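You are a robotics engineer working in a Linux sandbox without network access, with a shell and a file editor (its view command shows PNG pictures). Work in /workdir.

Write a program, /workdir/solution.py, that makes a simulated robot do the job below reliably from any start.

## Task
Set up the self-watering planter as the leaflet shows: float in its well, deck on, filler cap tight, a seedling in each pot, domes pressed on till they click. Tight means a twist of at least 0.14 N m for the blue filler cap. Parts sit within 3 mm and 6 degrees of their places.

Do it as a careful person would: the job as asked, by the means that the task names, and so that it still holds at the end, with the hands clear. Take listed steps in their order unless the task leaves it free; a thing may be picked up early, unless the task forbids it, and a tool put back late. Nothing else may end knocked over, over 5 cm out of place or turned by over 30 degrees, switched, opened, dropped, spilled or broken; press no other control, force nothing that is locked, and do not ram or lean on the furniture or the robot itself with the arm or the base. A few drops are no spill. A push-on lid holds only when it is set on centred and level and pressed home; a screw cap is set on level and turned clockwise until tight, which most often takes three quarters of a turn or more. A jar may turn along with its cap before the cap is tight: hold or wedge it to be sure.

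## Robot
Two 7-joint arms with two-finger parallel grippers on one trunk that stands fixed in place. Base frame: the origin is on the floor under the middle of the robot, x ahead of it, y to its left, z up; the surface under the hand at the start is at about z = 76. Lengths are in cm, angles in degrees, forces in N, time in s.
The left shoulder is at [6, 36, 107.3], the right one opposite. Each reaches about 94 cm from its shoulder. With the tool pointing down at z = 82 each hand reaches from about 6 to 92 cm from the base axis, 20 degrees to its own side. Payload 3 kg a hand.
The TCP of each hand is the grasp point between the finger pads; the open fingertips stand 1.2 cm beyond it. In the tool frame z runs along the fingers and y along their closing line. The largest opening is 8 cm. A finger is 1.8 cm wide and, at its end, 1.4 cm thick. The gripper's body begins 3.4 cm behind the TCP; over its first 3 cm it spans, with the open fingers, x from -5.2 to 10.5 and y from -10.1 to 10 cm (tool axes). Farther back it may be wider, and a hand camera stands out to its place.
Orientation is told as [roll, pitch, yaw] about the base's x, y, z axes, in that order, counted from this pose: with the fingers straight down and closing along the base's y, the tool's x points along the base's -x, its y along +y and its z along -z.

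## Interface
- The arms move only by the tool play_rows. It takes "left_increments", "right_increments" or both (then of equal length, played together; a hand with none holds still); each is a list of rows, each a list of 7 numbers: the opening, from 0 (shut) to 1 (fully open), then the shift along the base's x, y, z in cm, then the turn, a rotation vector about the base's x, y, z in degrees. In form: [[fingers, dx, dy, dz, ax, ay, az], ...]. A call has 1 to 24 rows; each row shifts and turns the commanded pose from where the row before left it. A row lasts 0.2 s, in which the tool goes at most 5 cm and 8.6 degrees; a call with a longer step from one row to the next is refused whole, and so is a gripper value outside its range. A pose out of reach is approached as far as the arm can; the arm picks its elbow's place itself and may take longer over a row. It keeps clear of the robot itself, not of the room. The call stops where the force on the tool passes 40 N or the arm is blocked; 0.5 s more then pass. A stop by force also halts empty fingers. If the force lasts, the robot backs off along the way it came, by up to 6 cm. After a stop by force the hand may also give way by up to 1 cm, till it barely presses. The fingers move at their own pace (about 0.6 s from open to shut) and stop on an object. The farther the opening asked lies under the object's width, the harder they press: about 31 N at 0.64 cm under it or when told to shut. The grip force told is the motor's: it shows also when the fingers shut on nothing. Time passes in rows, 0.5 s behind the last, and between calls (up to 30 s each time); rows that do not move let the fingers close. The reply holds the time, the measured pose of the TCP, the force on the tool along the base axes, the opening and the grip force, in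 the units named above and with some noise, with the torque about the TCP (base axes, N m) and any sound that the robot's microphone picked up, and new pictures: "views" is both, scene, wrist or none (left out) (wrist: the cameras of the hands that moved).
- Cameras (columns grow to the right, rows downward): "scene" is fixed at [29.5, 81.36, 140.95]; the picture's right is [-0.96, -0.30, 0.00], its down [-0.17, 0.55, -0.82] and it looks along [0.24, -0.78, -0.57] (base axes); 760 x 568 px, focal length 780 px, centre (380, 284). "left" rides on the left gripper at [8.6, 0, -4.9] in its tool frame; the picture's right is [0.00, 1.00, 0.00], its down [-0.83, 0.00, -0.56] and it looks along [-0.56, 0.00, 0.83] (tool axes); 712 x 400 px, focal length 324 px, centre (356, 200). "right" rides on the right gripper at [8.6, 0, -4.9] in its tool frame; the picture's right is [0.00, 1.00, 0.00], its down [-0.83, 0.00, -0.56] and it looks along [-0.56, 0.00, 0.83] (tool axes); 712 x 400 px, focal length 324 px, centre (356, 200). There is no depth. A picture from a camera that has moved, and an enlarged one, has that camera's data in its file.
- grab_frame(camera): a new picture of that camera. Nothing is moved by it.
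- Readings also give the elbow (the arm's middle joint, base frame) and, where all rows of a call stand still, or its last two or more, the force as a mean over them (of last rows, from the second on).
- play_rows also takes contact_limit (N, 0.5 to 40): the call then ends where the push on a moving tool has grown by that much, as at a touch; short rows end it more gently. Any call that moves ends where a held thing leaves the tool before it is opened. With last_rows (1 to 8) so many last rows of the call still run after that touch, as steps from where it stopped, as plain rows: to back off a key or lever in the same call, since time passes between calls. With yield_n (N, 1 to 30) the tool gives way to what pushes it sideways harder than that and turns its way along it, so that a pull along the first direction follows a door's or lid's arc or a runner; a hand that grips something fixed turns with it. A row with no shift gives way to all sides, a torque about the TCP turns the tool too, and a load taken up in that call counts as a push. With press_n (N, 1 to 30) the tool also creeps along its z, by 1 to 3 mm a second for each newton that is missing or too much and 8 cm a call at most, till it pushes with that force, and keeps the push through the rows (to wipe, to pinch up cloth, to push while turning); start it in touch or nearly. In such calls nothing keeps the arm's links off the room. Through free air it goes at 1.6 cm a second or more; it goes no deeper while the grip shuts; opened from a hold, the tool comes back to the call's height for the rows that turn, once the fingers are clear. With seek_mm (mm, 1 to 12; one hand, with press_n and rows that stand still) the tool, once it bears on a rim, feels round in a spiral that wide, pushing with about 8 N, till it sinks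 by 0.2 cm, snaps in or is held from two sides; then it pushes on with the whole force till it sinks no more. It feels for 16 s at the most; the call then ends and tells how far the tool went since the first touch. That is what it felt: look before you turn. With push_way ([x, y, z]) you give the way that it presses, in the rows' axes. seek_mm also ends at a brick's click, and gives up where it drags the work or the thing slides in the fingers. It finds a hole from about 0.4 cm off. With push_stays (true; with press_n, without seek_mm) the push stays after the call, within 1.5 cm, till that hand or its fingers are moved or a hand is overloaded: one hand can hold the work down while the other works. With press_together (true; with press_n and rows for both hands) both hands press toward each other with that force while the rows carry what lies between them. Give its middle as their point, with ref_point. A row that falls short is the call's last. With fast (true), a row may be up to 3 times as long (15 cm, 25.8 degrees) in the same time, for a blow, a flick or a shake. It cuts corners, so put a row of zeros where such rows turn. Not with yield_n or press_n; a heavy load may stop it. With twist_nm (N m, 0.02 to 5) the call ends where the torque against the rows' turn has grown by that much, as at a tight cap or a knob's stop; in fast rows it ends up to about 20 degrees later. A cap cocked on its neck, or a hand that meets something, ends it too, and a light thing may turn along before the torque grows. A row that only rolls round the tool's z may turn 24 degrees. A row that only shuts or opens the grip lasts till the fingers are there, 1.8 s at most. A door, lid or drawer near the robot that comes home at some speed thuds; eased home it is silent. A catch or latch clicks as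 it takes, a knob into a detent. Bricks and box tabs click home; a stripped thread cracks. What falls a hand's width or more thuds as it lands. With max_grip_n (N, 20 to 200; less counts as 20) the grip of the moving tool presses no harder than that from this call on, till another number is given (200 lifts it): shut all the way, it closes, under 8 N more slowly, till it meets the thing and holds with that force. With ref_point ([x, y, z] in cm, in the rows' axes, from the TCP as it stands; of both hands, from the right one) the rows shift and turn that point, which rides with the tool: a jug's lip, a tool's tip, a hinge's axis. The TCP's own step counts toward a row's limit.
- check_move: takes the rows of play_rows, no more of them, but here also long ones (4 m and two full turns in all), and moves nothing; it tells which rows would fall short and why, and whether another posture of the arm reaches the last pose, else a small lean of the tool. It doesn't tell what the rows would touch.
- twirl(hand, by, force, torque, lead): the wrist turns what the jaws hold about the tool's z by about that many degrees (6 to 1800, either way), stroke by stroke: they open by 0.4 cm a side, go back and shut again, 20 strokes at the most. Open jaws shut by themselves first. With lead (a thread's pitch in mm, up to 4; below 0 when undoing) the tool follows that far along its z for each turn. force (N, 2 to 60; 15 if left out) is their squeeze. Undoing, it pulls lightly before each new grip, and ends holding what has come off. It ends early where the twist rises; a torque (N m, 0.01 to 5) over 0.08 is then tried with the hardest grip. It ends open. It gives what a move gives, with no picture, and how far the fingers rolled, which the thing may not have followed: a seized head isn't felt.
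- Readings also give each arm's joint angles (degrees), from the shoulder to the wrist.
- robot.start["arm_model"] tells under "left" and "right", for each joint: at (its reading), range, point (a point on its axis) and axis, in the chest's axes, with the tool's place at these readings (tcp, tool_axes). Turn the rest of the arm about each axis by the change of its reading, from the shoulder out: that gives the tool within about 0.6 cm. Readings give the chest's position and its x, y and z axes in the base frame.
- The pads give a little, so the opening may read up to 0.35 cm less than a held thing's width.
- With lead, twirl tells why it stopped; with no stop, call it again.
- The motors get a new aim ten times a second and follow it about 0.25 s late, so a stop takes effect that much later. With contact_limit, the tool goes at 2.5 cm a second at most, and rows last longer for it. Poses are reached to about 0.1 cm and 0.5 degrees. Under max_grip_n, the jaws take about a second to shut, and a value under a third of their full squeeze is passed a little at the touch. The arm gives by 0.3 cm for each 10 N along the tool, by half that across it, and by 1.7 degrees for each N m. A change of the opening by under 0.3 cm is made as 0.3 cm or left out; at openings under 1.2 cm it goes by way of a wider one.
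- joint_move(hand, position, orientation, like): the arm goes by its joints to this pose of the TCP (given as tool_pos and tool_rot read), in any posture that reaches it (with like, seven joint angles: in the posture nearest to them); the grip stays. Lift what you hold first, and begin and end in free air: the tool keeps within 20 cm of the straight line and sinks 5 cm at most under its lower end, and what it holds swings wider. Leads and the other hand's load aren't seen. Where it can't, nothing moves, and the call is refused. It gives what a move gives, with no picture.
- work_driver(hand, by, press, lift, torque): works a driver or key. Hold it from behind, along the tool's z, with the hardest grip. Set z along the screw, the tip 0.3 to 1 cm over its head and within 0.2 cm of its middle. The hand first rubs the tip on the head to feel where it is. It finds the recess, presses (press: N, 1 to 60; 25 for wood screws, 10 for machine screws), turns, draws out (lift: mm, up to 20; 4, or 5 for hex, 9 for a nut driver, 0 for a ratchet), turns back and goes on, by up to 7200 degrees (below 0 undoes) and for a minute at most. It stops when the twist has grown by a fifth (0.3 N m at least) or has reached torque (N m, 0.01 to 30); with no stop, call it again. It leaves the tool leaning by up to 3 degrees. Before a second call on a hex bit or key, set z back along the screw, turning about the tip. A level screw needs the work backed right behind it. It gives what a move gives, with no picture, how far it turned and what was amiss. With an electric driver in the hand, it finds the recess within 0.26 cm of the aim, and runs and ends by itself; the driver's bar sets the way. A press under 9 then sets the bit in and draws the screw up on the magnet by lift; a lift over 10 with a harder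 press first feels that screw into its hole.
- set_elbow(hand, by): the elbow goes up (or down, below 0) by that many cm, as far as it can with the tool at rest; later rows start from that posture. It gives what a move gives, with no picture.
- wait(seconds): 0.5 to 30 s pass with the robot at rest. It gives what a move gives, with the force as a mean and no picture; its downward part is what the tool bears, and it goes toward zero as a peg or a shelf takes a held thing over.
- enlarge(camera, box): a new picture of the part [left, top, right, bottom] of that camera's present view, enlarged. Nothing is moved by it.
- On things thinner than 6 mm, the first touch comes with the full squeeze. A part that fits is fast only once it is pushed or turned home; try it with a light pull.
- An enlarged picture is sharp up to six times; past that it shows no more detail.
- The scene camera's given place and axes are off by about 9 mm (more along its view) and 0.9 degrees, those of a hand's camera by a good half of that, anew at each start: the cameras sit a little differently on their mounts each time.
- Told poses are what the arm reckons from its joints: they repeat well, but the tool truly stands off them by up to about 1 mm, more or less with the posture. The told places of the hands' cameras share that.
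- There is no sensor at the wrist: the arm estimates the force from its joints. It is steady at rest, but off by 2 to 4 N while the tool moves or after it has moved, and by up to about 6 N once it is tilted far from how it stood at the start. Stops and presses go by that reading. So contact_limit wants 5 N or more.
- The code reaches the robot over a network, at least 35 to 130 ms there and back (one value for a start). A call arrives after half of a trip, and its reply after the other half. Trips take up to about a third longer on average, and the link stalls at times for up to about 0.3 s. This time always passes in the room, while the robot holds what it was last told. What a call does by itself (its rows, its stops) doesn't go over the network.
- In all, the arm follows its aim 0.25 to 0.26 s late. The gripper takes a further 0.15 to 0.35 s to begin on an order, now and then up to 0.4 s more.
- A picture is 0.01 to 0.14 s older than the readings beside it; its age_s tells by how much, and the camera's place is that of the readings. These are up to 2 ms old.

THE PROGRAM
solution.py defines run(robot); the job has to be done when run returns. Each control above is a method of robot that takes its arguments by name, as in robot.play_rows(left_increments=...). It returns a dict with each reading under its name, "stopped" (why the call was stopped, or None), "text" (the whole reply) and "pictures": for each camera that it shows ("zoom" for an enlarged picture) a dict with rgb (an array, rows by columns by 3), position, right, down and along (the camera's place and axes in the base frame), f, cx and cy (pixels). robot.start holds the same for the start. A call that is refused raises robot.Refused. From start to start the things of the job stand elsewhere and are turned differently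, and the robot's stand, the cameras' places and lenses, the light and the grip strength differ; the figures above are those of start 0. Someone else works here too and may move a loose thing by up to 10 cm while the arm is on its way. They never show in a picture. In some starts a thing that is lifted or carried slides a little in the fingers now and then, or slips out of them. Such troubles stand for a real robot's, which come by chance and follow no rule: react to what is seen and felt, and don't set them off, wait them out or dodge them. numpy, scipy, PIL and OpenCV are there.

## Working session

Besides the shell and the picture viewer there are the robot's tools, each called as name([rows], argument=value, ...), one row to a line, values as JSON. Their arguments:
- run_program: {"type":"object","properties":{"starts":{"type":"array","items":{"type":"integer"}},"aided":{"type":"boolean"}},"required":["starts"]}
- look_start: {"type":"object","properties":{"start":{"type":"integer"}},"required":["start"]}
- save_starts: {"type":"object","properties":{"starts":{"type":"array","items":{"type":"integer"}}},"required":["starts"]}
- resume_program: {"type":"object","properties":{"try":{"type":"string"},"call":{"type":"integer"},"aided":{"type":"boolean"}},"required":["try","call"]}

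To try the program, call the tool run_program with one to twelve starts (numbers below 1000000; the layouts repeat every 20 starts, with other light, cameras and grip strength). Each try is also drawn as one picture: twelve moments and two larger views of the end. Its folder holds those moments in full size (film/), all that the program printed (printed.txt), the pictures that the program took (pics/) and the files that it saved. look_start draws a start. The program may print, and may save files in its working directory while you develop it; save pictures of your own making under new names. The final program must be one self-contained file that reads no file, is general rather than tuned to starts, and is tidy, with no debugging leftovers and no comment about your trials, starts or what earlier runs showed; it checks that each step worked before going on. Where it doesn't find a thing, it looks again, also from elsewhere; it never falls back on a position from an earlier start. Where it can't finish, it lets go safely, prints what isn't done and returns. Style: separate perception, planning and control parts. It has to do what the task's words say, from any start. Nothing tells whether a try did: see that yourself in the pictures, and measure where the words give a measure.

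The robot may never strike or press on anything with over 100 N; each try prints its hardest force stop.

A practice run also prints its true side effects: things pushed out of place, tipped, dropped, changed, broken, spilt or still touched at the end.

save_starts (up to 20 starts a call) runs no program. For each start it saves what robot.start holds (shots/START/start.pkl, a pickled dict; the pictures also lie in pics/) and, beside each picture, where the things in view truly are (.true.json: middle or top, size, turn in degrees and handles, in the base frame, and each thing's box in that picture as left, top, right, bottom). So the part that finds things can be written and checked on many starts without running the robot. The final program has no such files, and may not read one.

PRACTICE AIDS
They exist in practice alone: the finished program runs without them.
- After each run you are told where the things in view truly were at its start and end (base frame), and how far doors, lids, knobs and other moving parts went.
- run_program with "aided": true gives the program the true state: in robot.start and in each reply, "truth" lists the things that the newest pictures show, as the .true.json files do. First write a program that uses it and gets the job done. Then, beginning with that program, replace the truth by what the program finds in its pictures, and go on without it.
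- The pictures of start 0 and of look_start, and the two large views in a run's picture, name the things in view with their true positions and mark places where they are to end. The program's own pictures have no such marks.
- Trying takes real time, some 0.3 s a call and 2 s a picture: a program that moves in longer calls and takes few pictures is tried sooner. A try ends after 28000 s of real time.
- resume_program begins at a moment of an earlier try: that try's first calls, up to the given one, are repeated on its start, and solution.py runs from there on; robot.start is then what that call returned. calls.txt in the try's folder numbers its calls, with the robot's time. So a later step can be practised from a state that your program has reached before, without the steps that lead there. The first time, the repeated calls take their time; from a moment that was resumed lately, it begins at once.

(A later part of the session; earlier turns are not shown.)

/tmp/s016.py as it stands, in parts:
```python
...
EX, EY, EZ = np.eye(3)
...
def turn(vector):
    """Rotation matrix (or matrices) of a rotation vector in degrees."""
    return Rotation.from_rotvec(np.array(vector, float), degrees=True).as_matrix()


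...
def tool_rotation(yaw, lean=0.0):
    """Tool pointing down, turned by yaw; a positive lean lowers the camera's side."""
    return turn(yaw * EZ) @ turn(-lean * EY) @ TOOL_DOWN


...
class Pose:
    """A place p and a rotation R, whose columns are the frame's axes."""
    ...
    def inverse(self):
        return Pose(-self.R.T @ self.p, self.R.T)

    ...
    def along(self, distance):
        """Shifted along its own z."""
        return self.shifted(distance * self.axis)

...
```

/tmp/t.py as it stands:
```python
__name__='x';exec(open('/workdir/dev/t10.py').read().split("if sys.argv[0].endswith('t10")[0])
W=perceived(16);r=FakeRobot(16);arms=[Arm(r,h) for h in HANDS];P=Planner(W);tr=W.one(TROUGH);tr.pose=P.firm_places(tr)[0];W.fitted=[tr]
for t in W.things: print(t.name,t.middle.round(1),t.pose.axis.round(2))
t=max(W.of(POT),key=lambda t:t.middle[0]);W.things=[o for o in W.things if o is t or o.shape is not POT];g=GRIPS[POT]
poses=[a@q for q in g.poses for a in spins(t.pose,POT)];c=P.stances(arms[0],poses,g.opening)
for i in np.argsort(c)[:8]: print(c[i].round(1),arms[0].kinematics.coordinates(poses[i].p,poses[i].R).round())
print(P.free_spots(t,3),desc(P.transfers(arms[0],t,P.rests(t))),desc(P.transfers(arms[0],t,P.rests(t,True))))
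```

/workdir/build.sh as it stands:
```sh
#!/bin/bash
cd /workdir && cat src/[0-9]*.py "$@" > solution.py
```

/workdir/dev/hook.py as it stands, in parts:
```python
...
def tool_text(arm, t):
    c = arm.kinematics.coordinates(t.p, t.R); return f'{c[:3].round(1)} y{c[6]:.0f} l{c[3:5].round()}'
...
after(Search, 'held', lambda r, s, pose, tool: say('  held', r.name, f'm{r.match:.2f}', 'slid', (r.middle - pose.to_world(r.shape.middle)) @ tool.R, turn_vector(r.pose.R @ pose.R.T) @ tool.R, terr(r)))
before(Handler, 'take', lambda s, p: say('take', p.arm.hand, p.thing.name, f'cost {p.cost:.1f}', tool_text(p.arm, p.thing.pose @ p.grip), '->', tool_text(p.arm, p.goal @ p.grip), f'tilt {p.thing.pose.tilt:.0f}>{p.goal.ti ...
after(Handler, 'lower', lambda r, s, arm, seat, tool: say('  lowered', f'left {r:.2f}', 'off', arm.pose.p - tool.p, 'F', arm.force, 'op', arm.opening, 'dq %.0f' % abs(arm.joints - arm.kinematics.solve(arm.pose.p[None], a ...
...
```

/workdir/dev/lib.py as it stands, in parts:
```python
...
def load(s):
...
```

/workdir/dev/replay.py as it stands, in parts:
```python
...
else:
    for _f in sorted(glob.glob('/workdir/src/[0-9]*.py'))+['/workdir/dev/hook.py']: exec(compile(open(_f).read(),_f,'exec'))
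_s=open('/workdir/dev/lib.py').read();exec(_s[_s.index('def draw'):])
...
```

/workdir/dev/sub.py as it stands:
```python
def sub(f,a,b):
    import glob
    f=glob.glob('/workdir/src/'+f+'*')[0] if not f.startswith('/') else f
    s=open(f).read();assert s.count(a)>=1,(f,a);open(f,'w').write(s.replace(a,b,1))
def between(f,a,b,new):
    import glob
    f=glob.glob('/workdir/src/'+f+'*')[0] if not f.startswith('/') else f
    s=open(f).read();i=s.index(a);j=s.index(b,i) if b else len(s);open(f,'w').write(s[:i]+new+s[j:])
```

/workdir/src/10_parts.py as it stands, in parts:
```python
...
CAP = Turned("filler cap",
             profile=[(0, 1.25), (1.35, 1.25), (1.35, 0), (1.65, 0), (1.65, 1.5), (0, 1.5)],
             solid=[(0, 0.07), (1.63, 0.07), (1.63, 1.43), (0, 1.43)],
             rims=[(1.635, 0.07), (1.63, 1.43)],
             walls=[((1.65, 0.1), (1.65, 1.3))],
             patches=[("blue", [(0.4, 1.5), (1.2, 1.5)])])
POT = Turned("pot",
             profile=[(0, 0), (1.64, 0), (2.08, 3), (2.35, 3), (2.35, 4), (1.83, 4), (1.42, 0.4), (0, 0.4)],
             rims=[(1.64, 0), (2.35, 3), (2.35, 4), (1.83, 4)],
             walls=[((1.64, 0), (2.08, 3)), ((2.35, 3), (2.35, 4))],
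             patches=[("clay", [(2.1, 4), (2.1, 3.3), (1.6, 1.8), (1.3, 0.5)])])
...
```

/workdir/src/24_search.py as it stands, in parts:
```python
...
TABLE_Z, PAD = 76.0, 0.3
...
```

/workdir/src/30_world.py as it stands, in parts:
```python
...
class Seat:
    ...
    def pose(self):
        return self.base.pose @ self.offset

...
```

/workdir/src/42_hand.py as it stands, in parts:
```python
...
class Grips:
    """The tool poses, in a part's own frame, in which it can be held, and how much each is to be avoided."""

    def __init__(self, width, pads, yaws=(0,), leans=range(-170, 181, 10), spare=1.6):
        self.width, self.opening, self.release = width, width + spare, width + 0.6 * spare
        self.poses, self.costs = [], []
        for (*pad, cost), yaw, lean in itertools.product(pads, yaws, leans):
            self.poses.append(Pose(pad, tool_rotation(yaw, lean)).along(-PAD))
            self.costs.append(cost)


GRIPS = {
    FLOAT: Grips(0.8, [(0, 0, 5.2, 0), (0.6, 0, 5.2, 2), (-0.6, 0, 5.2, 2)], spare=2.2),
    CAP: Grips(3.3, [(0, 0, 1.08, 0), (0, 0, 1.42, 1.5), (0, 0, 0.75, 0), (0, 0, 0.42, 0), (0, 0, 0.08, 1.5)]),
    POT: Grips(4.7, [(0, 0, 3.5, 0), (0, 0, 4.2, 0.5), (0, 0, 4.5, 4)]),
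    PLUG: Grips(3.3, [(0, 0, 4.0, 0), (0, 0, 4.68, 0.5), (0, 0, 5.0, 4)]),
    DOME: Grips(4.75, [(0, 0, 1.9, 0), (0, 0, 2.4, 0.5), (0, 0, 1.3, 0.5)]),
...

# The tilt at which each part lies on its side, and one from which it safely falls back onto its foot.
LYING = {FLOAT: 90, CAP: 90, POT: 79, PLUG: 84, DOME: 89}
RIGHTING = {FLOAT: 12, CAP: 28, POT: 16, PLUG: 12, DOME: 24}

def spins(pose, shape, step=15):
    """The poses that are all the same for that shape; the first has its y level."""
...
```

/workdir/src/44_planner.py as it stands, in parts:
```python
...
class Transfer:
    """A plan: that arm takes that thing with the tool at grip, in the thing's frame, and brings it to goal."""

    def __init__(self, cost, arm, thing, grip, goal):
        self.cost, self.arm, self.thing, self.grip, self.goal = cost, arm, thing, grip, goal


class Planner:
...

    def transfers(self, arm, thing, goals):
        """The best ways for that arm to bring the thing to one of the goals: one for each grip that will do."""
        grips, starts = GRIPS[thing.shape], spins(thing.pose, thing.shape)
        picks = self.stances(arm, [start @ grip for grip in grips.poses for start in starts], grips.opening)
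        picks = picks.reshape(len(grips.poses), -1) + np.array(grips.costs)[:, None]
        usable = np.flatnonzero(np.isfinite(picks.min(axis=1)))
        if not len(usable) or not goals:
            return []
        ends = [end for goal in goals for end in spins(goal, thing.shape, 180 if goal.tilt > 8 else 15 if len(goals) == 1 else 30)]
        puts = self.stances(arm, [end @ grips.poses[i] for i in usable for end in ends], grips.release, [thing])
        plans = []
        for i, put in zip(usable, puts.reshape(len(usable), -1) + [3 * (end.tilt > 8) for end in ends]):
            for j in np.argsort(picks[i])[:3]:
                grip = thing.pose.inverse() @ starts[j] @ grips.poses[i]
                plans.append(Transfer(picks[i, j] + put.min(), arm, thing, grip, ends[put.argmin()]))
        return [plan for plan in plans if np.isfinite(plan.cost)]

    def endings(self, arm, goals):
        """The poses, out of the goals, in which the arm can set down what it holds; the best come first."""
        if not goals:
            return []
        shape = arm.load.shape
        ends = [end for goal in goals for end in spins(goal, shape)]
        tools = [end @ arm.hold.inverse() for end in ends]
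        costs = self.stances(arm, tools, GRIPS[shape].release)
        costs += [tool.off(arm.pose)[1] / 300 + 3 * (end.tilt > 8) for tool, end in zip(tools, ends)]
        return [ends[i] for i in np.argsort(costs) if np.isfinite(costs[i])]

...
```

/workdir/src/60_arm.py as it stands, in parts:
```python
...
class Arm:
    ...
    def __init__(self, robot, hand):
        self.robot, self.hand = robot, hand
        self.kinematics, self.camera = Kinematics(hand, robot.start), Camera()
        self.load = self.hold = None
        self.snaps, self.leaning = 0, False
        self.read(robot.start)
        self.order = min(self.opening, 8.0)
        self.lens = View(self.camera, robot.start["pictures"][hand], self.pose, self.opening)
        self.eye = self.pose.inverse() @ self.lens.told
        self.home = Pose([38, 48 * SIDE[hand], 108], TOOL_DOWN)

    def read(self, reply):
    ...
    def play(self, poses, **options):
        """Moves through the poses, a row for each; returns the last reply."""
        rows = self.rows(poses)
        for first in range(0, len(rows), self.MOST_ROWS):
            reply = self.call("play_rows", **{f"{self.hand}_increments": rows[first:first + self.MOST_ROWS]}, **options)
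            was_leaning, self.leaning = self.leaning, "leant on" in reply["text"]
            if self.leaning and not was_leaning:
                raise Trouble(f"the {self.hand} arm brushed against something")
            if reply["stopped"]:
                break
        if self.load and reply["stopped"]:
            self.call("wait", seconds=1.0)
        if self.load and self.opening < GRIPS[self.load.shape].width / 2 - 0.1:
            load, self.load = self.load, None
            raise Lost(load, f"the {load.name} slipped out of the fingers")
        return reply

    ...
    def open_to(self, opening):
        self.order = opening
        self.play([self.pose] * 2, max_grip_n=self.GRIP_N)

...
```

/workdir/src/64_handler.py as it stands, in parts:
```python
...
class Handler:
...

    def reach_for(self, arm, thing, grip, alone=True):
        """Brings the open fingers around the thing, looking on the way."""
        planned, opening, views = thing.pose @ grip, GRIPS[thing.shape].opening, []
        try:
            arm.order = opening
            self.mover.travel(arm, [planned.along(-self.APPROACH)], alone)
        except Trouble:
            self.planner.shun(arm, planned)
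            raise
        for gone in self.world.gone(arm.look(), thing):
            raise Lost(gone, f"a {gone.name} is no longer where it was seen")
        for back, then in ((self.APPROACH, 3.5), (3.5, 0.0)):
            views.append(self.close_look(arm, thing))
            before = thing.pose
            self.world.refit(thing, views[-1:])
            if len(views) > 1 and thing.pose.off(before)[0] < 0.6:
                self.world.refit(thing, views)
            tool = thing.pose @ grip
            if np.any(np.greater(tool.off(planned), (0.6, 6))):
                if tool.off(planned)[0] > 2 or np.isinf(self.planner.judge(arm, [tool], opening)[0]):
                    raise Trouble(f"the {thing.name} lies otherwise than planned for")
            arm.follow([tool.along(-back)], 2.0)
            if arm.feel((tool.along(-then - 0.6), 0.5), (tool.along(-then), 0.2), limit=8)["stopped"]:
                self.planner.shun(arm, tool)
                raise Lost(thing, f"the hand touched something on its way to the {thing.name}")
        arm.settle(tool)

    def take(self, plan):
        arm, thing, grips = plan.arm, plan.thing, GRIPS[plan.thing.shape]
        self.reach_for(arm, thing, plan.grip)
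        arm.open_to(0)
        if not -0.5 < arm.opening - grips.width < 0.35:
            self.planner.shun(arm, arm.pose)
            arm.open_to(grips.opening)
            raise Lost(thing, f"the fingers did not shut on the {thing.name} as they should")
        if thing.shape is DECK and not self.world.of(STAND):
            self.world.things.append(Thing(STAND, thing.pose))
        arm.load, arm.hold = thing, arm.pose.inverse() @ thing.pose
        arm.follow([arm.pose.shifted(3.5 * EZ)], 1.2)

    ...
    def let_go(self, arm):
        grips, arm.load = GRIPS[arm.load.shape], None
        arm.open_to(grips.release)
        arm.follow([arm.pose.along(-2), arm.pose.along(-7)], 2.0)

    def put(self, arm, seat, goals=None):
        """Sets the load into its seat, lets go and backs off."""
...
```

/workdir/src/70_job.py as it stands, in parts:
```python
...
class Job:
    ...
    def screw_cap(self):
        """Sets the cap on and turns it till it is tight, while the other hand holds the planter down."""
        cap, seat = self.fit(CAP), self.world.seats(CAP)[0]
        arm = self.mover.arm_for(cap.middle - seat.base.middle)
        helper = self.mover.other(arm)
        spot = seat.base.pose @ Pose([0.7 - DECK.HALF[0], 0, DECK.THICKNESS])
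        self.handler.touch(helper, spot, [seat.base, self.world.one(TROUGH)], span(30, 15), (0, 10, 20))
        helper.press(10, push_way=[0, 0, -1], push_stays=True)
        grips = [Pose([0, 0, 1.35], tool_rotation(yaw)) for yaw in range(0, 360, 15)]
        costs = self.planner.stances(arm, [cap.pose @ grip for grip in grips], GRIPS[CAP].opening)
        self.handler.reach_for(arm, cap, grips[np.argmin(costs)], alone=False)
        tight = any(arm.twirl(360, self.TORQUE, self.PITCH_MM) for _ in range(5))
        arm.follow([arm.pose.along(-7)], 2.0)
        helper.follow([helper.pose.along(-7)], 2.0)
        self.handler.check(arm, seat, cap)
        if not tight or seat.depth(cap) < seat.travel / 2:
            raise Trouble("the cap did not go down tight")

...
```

```bash
cd /workdir && python - <<'E'
exec(open('/workdir/dev/sub.py').read())
sub('42','''    def __init__(self, width, pads, yaws=(0,), leans=range(-170, 181, 10), spare=1.6):''','''    def __init__(self, width, pads, yaws=(0,), leans=range(-170, 181, 10), spare=1.6, frame=Pose()):''')
sub('42','self.poses.append(Pose(pad, tool_rotation(yaw, lean)).along(-PAD))','self.poses.append(frame @ Pose(pad, tool_rotation(yaw, lean)).along(-PAD))')
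sub('42','''}

# The tilt''','''}
END_TO_END = {POT: Grips(4.0, [(2.0, 0, 1.55, 0)], yaws=(90, -90), leans=(0,), frame=Pose(R=turn(-90 * EY)))}

# The tilt''')
sub('44','''    """A plan: that arm takes that thing with the tool at grip, in the thing's frame, and brings it to goal."""

    def __init__(self, cost, arm, thing, grip, goal):
        self.cost, self.arm, self.thing, self.grip, self.goal = cost, arm, thing, grip, goal
''','''    """A plan: that arm takes that thing with the tool at grip (one of grips, in the thing's frame) to goal."""

    def __init__(self, cost, arm, thing, grips, grip, goal):
        self.cost, self.arm, self.thing, self.grips, self.grip, self.goal = cost, arm, thing, grips, grip, goal
''')
sub('44','''    def transfers(self, arm, thing, goals):
        """The best ways for that arm to bring the thing to one of the goals: one for each grip that will do."""
        grips, starts = GRIPS[thing.shape], spins(thing.pose, thing.shape)
''','''    def transfers(self, arm, thing, goals):
        """The best ways for that arm to bring the thing to one of the goals; end to end only if nothing else will do."""
        plans = self.transfers_by(arm, thing, goals, GRIPS[thing.shape])
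        if not plans and thing.shape in END_TO_END:
            return self.transfers_by(arm, thing, goals, END_TO_END[thing.shape])
        return plans

    def transfers_by(self, arm, thing, goals, grips):
        starts = spins(thing.pose, thing.shape)
''')
sub('44','arm, thing, grip, ends[put.argmin()])','arm, thing, grips, grip, ends[put.argmin()])')
sub('44','''        shape = arm.load.shape
        ends = [end for goal in goals for end in spins(goal, shape)]''','''        ends = [end for goal in goals for end in spins(goal, arm.load.shape)]''')
sub('44','GRIPS[shape].release','arm.grips.release')
sub('60','self.load = self.hold = None','self.load = self.hold = self.grips = None')
sub('60','GRIPS[self.load.shape].width','self.grips.width')
sub('64','''    def reach_for(self, arm, thing, grip, alone=True):''','''    def reach_for(self, arm, thing, grip, opening, alone=True):''')
sub('64','planned, opening, views = thing.pose @ grip, GRIPS[thing.shape].opening, []','planned, views = thing.pose @ grip, []')
sub('64','''plan.arm, plan.thing, GRIPS[plan.thing.shape]
        self.reach_for(arm, thing, plan.grip)''','''plan.arm, plan.thing, plan.grips
        self.reach_for(arm, thing, plan.grip, grips.opening)''')
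sub('64','arm.load, arm.hold = thing, arm.pose.inverse() @ thing.pose','arm.load, arm.grips, arm.hold = thing, grips, arm.pose.inverse() @ thing.pose')
sub('64','''        grips, arm.load = GRIPS[arm.load.shape], None
        arm.open_to(grips.release)''','''        arm.load = None
        arm.open_to(arm.grips.release)''')
sub('70','grips[np.argmin(costs)], alone=False','grips[np.argmin(costs)], GRIPS[CAP].opening, alone=False')
sub('/workdir/dev/hook.py',"tool_text(p.arm, p.goal @ p.grip), f'tilt","p.goal.p.round(1), f'tilt")
E
grep -n "GRIPS\[" src/*.py | cut -c1-140; python /tmp/t.py | tail -2; ./build.sh dev/hook.py; python dev/replay.py 018_start9 quiet 72
```

```text
src/44_planner.py:85:        plans = self.transfers_by(arm, thing, goals, GRIPS[thing.shape])
src/70_job.py:123:        costs = self.planner.stances(arm, [cap.pose @ grip for grip in grips], GRIPS[CAP].opening)
src/70_job.py:124:        self.handler.reach_for(arm, cap, grips[np.argmin(costs)], GRIPS[CAP].opening, alone=False)
 [53.65 13.02]
 [47.65  5.02]] NONE l4[y1 l10>y40 l11]
Traceback (most recent call last):
  File "/workdir/dev/replay.py", line 44, in <module>
    if WANT and sys.argv[0].endswith('replay.py'): save(overlays(),2,1 if len(FITS)<7 else .8)
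                                                   ~~~~^^^^^^^^^^^^^^^^^^^^^^^^^^^^^^^^^^^^^^^
  File "<string>", line 10, in save
IndexError: list index out of range
```

run_program(starts=[1,2,4,14,15,16,17], aided=true)

```text
start 1: the program ran to its end; ended at 772 s after 472 calls; force stops 0; side effects: none; picture: runs/019_start1/film.png
truly, at the start (base frame, cm): white planter trough middle [51.3, -10.0, 80.0], turned -90.0 degrees; cork float middle [72.0, -14.1, 78.8], turned 16.0 degrees; green planter deck middle [62.3, -10.0, 79.3], turned -90.0 degrees; small clay pot middle [47.6, 16.7, 79.1], turned -144.0 degrees; basil seedling plug middle [49.3, 9.0, 80.4], turned -90.0 degrees; small clay pot middle [56.0, 19.7, 79.1], turned -81.0 degrees; basil seedling plug middle [54.7, 9.3, 80.4], turned 149.0 degrees; small clay pot middle [63.7, 16.2, 79.1], turned -90.0 degrees; basil seedling plug middle [63.7, 9.0, 80.4], turned -90.0 degrees; clear dome middle [44.8, -29.5, 79.0], turned -100.0 degrees; clear dome middle [70.2, -33.4, 78.3], turned -105.0 degrees; clear dome middle [60.2, -35.4, 79.4], turned -23.0 degrees; blue filler cap middle [53.4, -36.4, 77.8], turned 23.0 degrees; soda stand head middle [83.0, -18.0, 114.5], slid to 0.0 (shut 0.0, open 15.0); soda bottle middle [82.0, -31.0, 85.7], turned 90.0 degrees; planter leaflet middle [76.4, 10.6, 89.3], turned -90.0 degrees
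truly, at the end (base frame, cm): white planter trough middle [51.4, -10.2, 80.0], turned -90.0 degrees; green planter deck middle [51.4, -10.2, 83.4], turned -90.0 degrees; small clay pot middle [51.4, -1.4, 81.9], turned -128.0 degrees; basil seedling plug middle [51.4, -14.1, 83.6], turned -102.0 degrees; small clay pot middle [51.4, -7.9, 81.9], turned -97.0 degrees; basil seedling plug middle [51.4, -7.9, 83.6], turned 179.0 degrees; small clay pot middle [51.3, -14.1, 81.9], turned -42.0 degrees; basil seedling plug middle [51.4, -1.6, 83.6], turned -60.0 degrees; clear dome middle [51.4, -1.4, 86.3], turned -100.0 degrees; clear dome middle [51.3, -14.1, 86.3], turned -69.0 degrees; clear dome middle [51.4, -7.9, 86.3], turned -84.0 degrees; blue filler cap middle [51.3, -20.6, 84.1], turned 67.0 degrees; lighter trigger middle [51.5, 55.6, 78.8], slid to -0.0 (shut 0.0, open 0.3); coffee pot middle [57.0, -51.3, 80.5], turned 90.0 degrees; candle lighter middle [51.3, 54.1, 77.2], turned -100.0 degrees; candle snuffer middle [57.7, 51.3, 78.2], turned -92.0 degrees
truly, parts that move: soda stand head slides from 0 (shut) to 150 (open) mm: 0 at the start, 0 to 0 on the way, 0 at the end; lighter trigger slides from 0 (shut) to 3 (open) mm: -0 at the start, -0 to -0 on the way, -0 at the end; coffee mill crank turns from 0 (shut) to 360 (open) degrees: 0 at the start, 0 to 0 on the way, 0 at the end
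300 To put seedling 2 in: the seedling slipped out of the fingers.
472 The planter is set up.
calls 472 pictures 108 sim 772 real 1541 cpu 66

start 2: the program ran to its end; ended at 786 s after 495 calls; force stops 0; side effects: sow trough is still touched; picture: runs/019_start2/film.png
truly, at the start (base frame, cm): white planter trough middle [66.3, 0.0, 80.0], turned -90.0 degrees; cork float middle [72.1, -26.2, 79.9], turned 17.0 degrees; green planter deck middle [77.3, 0.0, 79.3], turned -90.0 degrees; small clay pot middle [58.3, 29.3, 78.0], turned -90.0 degrees; basil seedling plug middle [63.3, 21.3, 80.4], turned -100.0 degrees; small clay pot middle [69.0, 32.7, 78.0], turned -34.0 degrees; basil seedling plug middle [71.8, 17.7, 80.4], turned 101.0 degrees; small clay pot middle [78.7, 26.2, 79.1], turned -90.0 degrees; basil seedling plug middle [78.7, 19.0, 80.4], turned -90.0 degrees; clear dome middle [61.9, -24.2, 79.4], turned 2.0 degrees; clear dome middle [84.2, -19.2, 78.3], turned -140.0 degrees; clear dome middle [87.2, -7.7, 78.3], turned 97.0 degrees; blue filler cap middle [69.1, -17.0, 77.8], turned 162.0 degrees; coffee pot middle [72.0, -41.3, 80.5], turned 90.0 degrees; planter leaflet middle [91.4, 20.6, 89.3], turned -90.0 degrees; potting work board middle [71.5, 0.0, 77.1], turned -90.0 degrees
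truly, at the end (base frame, cm): white planter trough middle [68.2, 2.2, 80.0], turned -88.0 degrees; green planter deck middle [68.2, 2.3, 83.4], turned -88.0 degrees; small clay pot middle [68.2, -1.8, 81.9], turned -39.0 degrees; basil seedling plug middle [68.2, -1.7, 83.6], turned -127.0 degrees; small clay pot middle [68.1, 4.7, 81.9], turned 65.0 degrees; basil seedling plug middle [68.0, 4.6, 83.6], turned 133.0 degrees; small clay pot middle [67.8, 11.0, 81.9], turned -87.0 degrees; basil seedling plug middle [67.8, 11.0, 83.6], turned -87.0 degrees; clear dome middle [67.8, 11.0, 86.3], turned 19.0 degrees; clear dome middle [68.1, 4.7, 86.3], turned -48.0 degrees; clear dome middle [87.2, -7.7, 78.3], turned 97.0 degrees; blue filler cap middle [68.4, -8.1, 84.1], turned 74.0 degrees; soda bottle middle [97.0, -21.0, 85.7], turned 90.0 degrees; potting work board middle [72.8, 1.5, 77.1], turned -89.0 degrees; soda siphon stand middle [101.3, -8.0, 98.0], turned -90.0 degrees; planter leaflet middle [92.2, 20.8, 89.3], turned -89.0 degrees
truly, parts that move: lighter trigger slides from 0 (shut) to 3 (open) mm: -0 at the start, -0 to -0 on the way, -0 at the end; soda stand head slides from 0 (shut) to 150 (open) mm: 0 at the start, 0 to 0 on the way, 0 at the end; soda siphon stand gas button slides from 0 (shut) to 6 (open) mm: -0 at the start, -0 to -0 on the way, -0 at the end; coffee mill crank turns from 0 (shut) to 360 (open) degrees: 0 at the start, 0 to 0 on the way, 0 at the end
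466 To press dome 3 on: the right arm brushed against something.
475 To press dome 3 on: the right arm brushed against something.
485 To press dome 3 on: the right arm brushed against something.
495 To press dome 3 on: the right arm brushed against something.
dev abort
calls 495 pictures 118 sim 786 real 1524 cpu 63

start 4: the program ran to its end; ended at 175 s after 116 calls; force stops 0; side effects: none; picture: runs/019_start4/film.png
truly, at the start (base frame, cm): white planter trough middle [52.4, 0.7, 80.0], turned 90.0 degrees; cork float middle [62.6, -29.9, 79.9], turned -48.0 degrees; green planter deck middle [67.3, 0.0, 79.3], turned -90.0 degrees; small clay pot middle [51.7, 33.7, 78.0], turned -156.0 degrees; basil seedling plug middle [45.7, 23.5, 77.6], turned 68.0 degrees; small clay pot middle [58.7, 34.3, 78.0], turned -4.0 degrees; basil seedling plug middle [63.3, 16.6, 80.4], turned 178.0 degrees; small clay pot middle [68.7, 26.2, 79.1], turned -90.0 degrees; basil seedling plug middle [61.5, 24.9, 80.4], turned -11.0 degrees; clear dome middle [49.6, -27.3, 79.0], turned 34.0 degrees; clear dome middle [76.0, -30.5, 78.3], turned -135.0 degrees; clear dome middle [75.8, -12.6, 78.3], turned 56.0 degrees; blue filler cap middle [72.1, -20.1, 77.6], turned 126.0 degrees; soda stand head middle [88.0, -8.0, 114.5], slid to 0.0 (shut 0.0, open 15.0); soda siphon stand gas button middle [88.0, -8.0, 117.0], slid to -0.0 (shut 0.0, open 0.6); planter leaflet middle [81.4, 20.6, 89.3], turned -90.0 degrees
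truly, at the end (base frame, cm): white planter trough middle [55.3, 0.7, 80.0], turned 89.0 degrees; cork float middle [62.6, -29.9, 79.9], turned -48.0 degrees; green planter deck middle [67.3, 0.0, 79.3], turned -90.0 degrees; basil seedling plug middle [63.3, 16.6, 80.4], turned 178.0 degrees; small clay pot middle [68.7, 26.2, 79.1], turned -90.0 degrees; clear dome middle [49.6, -27.3, 79.0], turned 34.0 degrees; clear dome middle [76.0, -30.5, 78.3], turned -135.0 degrees; clear dome middle [75.8, -12.6, 78.3], turned 56.0 degrees; blue filler cap middle [72.1, -20.1, 77.6], turned 126.0 degrees; coffee pot middle [62.0, -41.3, 80.5], turned 90.0 degrees; soda bottle middle [87.0, -21.0, 85.7], turned 90.0 degrees; coffee mill middle [85.3, -44.0, 87.8], turned -90.0 degrees; potting work board middle [61.5, 0.0, 77.1], turned -90.0 degrees; soda siphon stand middle [91.3, -8.0, 98.0], turned -90.0 degrees; soda stand head middle [88.0, -8.0, 114.5], slid to 0.0 (shut 0.0, open 15.0); soda siphon stand gas button middle [88.0, -8.0, 117.0], slid to -0.0 (shut 0.0, open 0.6)
truly, parts that move: soda stand head slides from 0 (shut) to 150 (open) mm: 0 at the start, 0 to 0 on the way, 0 at the end; soda siphon stand gas button slides from 0 (shut) to 6 (open) mm: -0 at the start, -0 to -0 on the way, -0 at the end; lighter trigger slides from 0 (shut) to 3 (open) mm: -0 at the start, -0 to -0 on the way, -0 at the end; coffee mill crank turns from 0 (shut) to 360 (open) degrees: 0 at the start, 0 to 0 on the way, 0 at the end
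103 To put the float in its well: the float is no longer where it was seen.
116 To put the float in its well: the float lies otherwise than planned for.
116 To put the float in its well: no float can be grasped.
116 To put the float in its well: no float can be grasped.
dev abort
calls 116 pictures 38 sim 174 real 250 cpu 34

start 14: the program ran to its end; ended at 975 s after 586 calls; force stops 1, the hardest at 40 N; side effects: none; picture: runs/019_start14/film.png
truly, at the start (base frame, cm): white planter trough middle [45.4, -5.7, 79.9], turned 119.0 degrees; cork float middle [64.2, -24.4, 79.9], turned 86.0 degrees; green planter deck middle [62.3, -5.0, 79.3], turned -90.0 degrees; small clay pot middle [50.0, 28.7, 78.0], turned -4.0 degrees; basil seedling plug middle [41.0, 15.5, 77.6], turned 90.0 degrees; small clay pot middle [56.5, 21.2, 79.1], turned -90.0 degrees; basil seedling plug middle [51.7, 14.0, 80.4], turned 111.0 degrees; small clay pot middle [63.7, 21.2, 79.1], turned -90.0 degrees; basil seedling plug middle [63.7, 14.0, 80.4], turned -90.0 degrees; clear dome middle [46.6, -26.0, 79.4], turned -33.0 degrees; clear dome middle [56.5, -31.2, 79.4], turned -90.0 degrees; clear dome middle [71.6, -34.8, 78.3], turned -83.0 degrees; blue filler cap middle [56.6, -24.2, 77.8], turned -71.0 degrees; soda stand head middle [83.0, -13.0, 114.5], slid to 0.0 (shut 0.0, open 15.0); soda siphon stand gas button middle [83.0, -13.0, 117.0], slid to -0.0 (shut 0.0, open 0.6); coffee pot middle [57.0, -46.3, 80.5], turned 90.0 degrees
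truly, at the end (base frame, cm): white planter trough middle [50.6, -5.9, 80.0], turned 95.0 degrees; green planter deck middle [50.6, -5.9, 83.4], turned 95.0 degrees; small clay pot middle [50.2, -1.9, 81.9], turned -173.0 degrees; basil seedling plug middle [50.2, -1.8, 83.6], turned 77.0 degrees; small clay pot middle [51.4, -14.6, 81.9], turned -91.0 degrees; basil seedling plug middle [50.8, -8.3, 83.6], turned 126.0 degrees; small clay pot middle [50.9, -8.2, 81.9], turned -120.0 degrees; basil seedling plug middle [51.4, -14.5, 83.6], turned -90.0 degrees; clear dome middle [50.2, -1.9, 86.3], turned -20.0 degrees; clear dome middle [51.4, -14.6, 86.3], turned 165.0 degrees; clear dome middle [50.9, -8.2, 86.3], turned 82.0 degrees; blue filler cap middle [49.7, 4.5, 84.1], turned 155.0 degrees; coffee pot middle [57.0, -46.3, 80.5], turned 90.0 degrees; lighter trigger middle [51.5, 60.6, 78.8], slid to -0.0 (shut 0.0, open 0.3); candle snuffer middle [57.7, 56.3, 78.2], turned -92.0 degrees; candle lighter middle [51.3, 59.1, 77.2], turned -100.0 degrees
truly, parts that move: soda stand head slides from 0 (shut) to 150 (open) mm: 0 at the start, 0 to 0 on the way, 0 at the end; soda siphon stand gas button slides from 0 (shut) to 6 (open) mm: -0 at the start, -0 to -0 on the way, -0 at the end; lighter trigger slides from 0 (shut) to 3 (open) mm: -0 at the start, -0 to -0 on the way, -0 at the end; coffee mill crank turns from 0 (shut) to 360 (open) degrees: 0 at the start, 0 to 0 on the way, 0 at the end
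405 To put seedling 3 in: the seedling lies otherwise than planned for.
468 To press dome 1 on: the dome lies otherwise than planned for.
506 To press dome 2 on: the right arm did not get where it should: stopped in row 22 (right hand): the force on the tool passed its limit at 40 N (the readings are from after the stop); the commanded pose is now the measured one.
548 To press dome 3 on: the dome lies otherwise than planned for.
586 The planter is set up.
calls 586 pictures 131 sim 975 real 1823 cpu 76

start 15: the program ran to its end; ended at 899 s after 528 calls; force stops 0; side effects: none; picture: runs/019_start15/film.png
truly, at the start (base frame, cm): white planter trough middle [61.3, -10.0, 80.0], turned -90.0 degrees; cork float middle [81.6, -29.2, 78.8], turned 88.0 degrees; green planter deck middle [72.3, -10.0, 79.3], turned -90.0 degrees; small clay pot middle [56.9, 17.2, 79.1], turned 52.0 degrees; basil seedling plug middle [51.4, 5.9, 77.6], turned -89.0 degrees; small clay pot middle [66.5, 16.2, 79.1], turned -90.0 degrees; basil seedling plug middle [66.5, 9.0, 80.4], turned -90.0 degrees; small clay pot middle [73.7, 16.2, 79.1], turned -90.0 degrees; basil seedling plug middle [73.7, 9.0, 80.4], turned -90.0 degrees; clear dome middle [49.4, -30.6, 78.3], turned 16.0 degrees; clear dome middle [64.1, -37.6, 79.4], turned -52.0 degrees; clear dome middle [78.9, -34.5, 78.3], turned -98.0 degrees; blue filler cap middle [80.3, -23.5, 76.7], turned -154.0 degrees; planter leaflet middle [86.4, 10.6, 89.3], turned -90.0 degrees; potting work board middle [66.5, -10.0, 77.1], turned -90.0 degrees; coffee pot middle [67.0, -51.3, 80.5], turned 90.0 degrees
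truly, at the end (base frame, cm): white planter trough middle [61.2, -10.5, 80.0], turned -90.0 degrees; green planter deck middle [61.1, -10.5, 83.4], turned -90.0 degrees; small clay pot middle [61.1, -1.7, 81.9], turned 52.0 degrees; basil seedling plug middle [61.0, -14.7, 83.6], turned 10.0 degrees; small clay pot middle [61.1, -8.1, 81.9], turned -90.0 degrees; basil seedling plug middle [61.0, -8.1, 83.6], turned -59.0 degrees; small clay pot middle [61.1, -14.6, 81.9], turned -131.0 degrees; basil seedling plug middle [61.1, -1.7, 83.6], turned -89.0 degrees; clear dome middle [61.1, -14.6, 86.3], turned -109.0 degrees; clear dome middle [61.1, -8.1, 86.3], turned -171.0 degrees; clear dome middle [61.1, -1.7, 86.3], turned -92.0 degrees; blue filler cap middle [61.1, -20.9, 84.1], turned 159.0 degrees; lighter trigger middle [61.5, 55.6, 78.8], slid to -0.0 (shut 0.0, open 0.3); candle lighter middle [61.3, 54.1, 77.2], turned -100.0 degrees; coffee pot middle [67.0, -51.3, 80.5], turned 90.0 degrees; candle snuffer middle [67.7, 51.3, 78.2], turned -92.0 degrees
truly, parts that move: lighter trigger slides from 0 (shut) to 3 (open) mm: -0 at the start, -0 to -0 on the way, -0 at the end; soda stand head slides from 0 (shut) to 150 (open) mm: 0 at the start, 0 to 0 on the way, 0 at the end; coffee mill crank turns from 0 (shut) to 360 (open) degrees: 0 at the start, 0 to 0 on the way, 0 at the end
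528 The planter is set up.
calls 528 pictures 117 sim 898 real 1765 cpu 72

start 16: the program ran to its end; ended at 1046 s after 667 calls; force stops 0; side effects: none; picture: runs/019_start16/film.png
truly, at the start (base frame, cm): white planter trough middle [60.8, 2.8, 79.9], turned -127.0 degrees; cork float middle [83.6, -27.0, 78.8], turned -9.0 degrees; green planter deck middle [77.3, 5.0, 79.3], turned -90.0 degrees; small clay pot middle [65.9, 38.0, 78.0], turned 4.0 degrees; basil seedling plug middle [56.4, 24.0, 77.6], turned -112.0 degrees; small clay pot middle [72.7, 27.8, 79.1], turned -86.0 degrees; basil seedling plug middle [69.6, 21.2, 80.4], turned 0.0 degrees; small clay pot middle [77.1, 38.7, 78.0], turned 1.0 degrees; basil seedling plug middle [78.7, 24.0, 80.4], turned -90.0 degrees; clear dome middle [54.7, -21.5, 78.3], turned 165.0 degrees; clear dome middle [78.1, -17.6, 79.4], turned -115.0 degrees; clear dome middle [86.5, -16.4, 78.3], turned 99.0 degrees; blue filler cap middle [67.0, -13.8, 77.8], turned -90.0 degrees; coffee pot middle [72.0, -36.3, 80.5], turned 90.0 degrees; planter leaflet middle [91.4, 25.6, 89.3], turned -90.0 degrees; potting work board middle [71.5, 5.0, 77.1], turned -90.0 degrees
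truly, at the end (base frame, cm): white planter trough middle [66.1, 5.0, 80.0], turned -93.0 degrees; green planter deck middle [66.1, 5.0, 83.4], turned -93.0 degrees; small clay pot middle [66.2, 7.4, 81.9], turned 145.0 degrees; basil seedling plug middle [66.0, 0.9, 83.6], turned -78.0 degrees; small clay pot middle [66.5, 13.7, 81.9], turned -85.0 degrees; basil seedling plug middle [66.1, 7.5, 83.6], turned 15.0 degrees; small clay pot middle [65.9, 0.9, 81.9], turned 120.0 degrees; basil seedling plug middle [66.4, 13.7, 83.6], turned -90.0 degrees; clear dome middle [65.9, 0.9, 86.3], turned 22.0 degrees; clear dome middle [66.5, 13.7, 86.3], turned -115.0 degrees; clear dome middle [66.2, 7.4, 86.3], turned 128.0 degrees; blue filler cap middle [65.5, -5.4, 84.1], turned -60.0 degrees
truly, parts that move: soda stand head slides from 0 (shut) to 150 (open) mm: 0 at the start, 0 to 0 on the way, 0 at the end; coffee mill crank turns from 0 (shut) to 360 (open) degrees: 0 at the start, 0 to 0 on the way, 0 at the end
156 To put the deck on: the deck does not sit as it should.
667 The planter is set up.
calls 667 pictures 150 sim 1046 real 1931 cpu 75

start 17: the program ran to its end; ended at 463 s after 242 calls; force stops 0; side effects: none; picture: runs/019_start17/film.png
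truly, at the start (base frame, cm): white planter trough middle [51.3, 0.0, 80.0], turned -90.0 degrees; cork float middle [73.6, -2.7, 78.8], turned 111.0 degrees; green planter deck middle [62.3, 0.0, 79.3], turned -90.0 degrees; small clay pot middle [43.2, 30.7, 78.0], turned 70.0 degrees; basil seedling plug middle [50.5, 19.9, 80.4], turned -96.0 degrees; small clay pot middle [56.8, 28.4, 79.1], turned 33.0 degrees; basil seedling plug middle [56.5, 19.0, 80.4], turned -90.0 degrees; small clay pot middle [63.7, 26.2, 79.1], turned -90.0 degrees; basil seedling plug middle [63.7, 19.0, 80.4], turned -90.0 degrees; clear dome middle [49.3, -26.2, 79.4], turned -90.0 degrees; clear dome middle [66.4, -32.5, 78.3], turned -177.0 degrees; clear dome middle [68.5, -21.2, 78.9], turned -132.0 degrees; blue filler cap middle [59.3, -26.5, 77.8], turned 101.0 degrees; soda stand head middle [83.0, -8.0, 114.5], slid to 0.0 (shut 0.0, open 15.0); soda bottle middle [82.0, -21.0, 85.7], turned 90.0 degrees; soda siphon stand middle [86.3, -8.0, 98.0], turned -90.0 degrees
truly, at the end (base frame, cm): white planter trough middle [51.6, -0.3, 80.0], turned -90.0 degrees; green planter deck middle [51.5, -0.3, 83.4], turned -90.0 degrees; small clay pot middle [43.2, 30.7, 78.0], turned 70.0 degrees; basil seedling plug middle [50.5, 19.9, 80.4], turned -96.0 degrees; small clay pot middle [56.8, 28.4, 79.1], turned 33.0 degrees; basil seedling plug middle [56.5, 19.0, 80.4], turned -90.0 degrees; small clay pot middle [63.7, 26.2, 79.1], turned -90.0 degrees; basil seedling plug middle [63.7, 19.0, 80.4], turned -90.0 degrees; clear dome middle [49.4, -26.2, 79.4], turned -90.0 degrees; clear dome middle [68.6, -21.2, 78.9], turned -132.0 degrees; blue filler cap middle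 [51.6, -10.2, 84.7], turned 153.0 degrees; potting work board middle [56.5, 0.0, 77.1], turned -90.0 degrees; soda bottle middle [82.0, -21.0, 85.7], turned 90.0 degrees; lighter trigger middle [51.5, 65.6, 78.8], slid to -0.0 (shut 0.0, open 0.3); candle snuffer middle [57.7, 61.3, 78.2], turned -92.0 degrees; candle lighter middle [51.3, 64.1, 77.2], turned -100.0 degrees
truly, parts that move: soda stand head slides from 0 (shut) to 150 (open) mm: 0 at the start, 0 to 0.1 on the way, 0.1 at the end; coffee mill crank turns from 0 (shut) to 360 (open) degrees: 0 at the start, 0 to 0 on the way, 0 at the end; music box lid turns from 0 (shut) to 100 (open) degrees: -0 at the start, -0 to -0 on the way, -0 at the end; lighter trigger slides from 0 (shut) to 3 (open) mm: -0 at the start, -0 to -0 on the way, -0 at the end
166 To screw the filler cap tight: the filler cap does not sit as it should.
168 To screw the filler cap tight: the right arm brushed against something.
227 To screw the filler cap tight: the filler cap does not sit as it should.
242 To screw the filler cap tight: the filler cap lies otherwise than planned for.
dev abort
calls 242 pictures 66 sim 462 real 1291 cpu 41
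```

```bash
cd /workdir && ls && ls runs | tail -20 && wc -l src/*.py
```

```text
build.sh
dev
mont.py
par.sh
pics
runs
sheet.py
shots
solution.py
src
start0
summ.py
summ.txt
v
017_start1
017_start15
017_start16
017_start2
017_start4
017_start8
017_start9
018_start1
018_start10
018_start11
018_start12
018_start16
018_start9
019_start1
019_start14
019_start15
019_start16
019_start17
019_start2
019_start4
   138 src/00_geometry.py
   302 src/10_parts.py
   219 src/20_views.py
    83 src/22_fit.py
   209 src/24_search.py
    54 src/26_clutter.py
   193 src/30_world.py
    71 src/40_kinematics.py
    59 src/42_hand.py
   190 src/44_planner.py
   137 src/60_arm.py
   142 src/62_mover.py
   140 src/64_handler.py
   149 src/70_job.py
  2086 total
```

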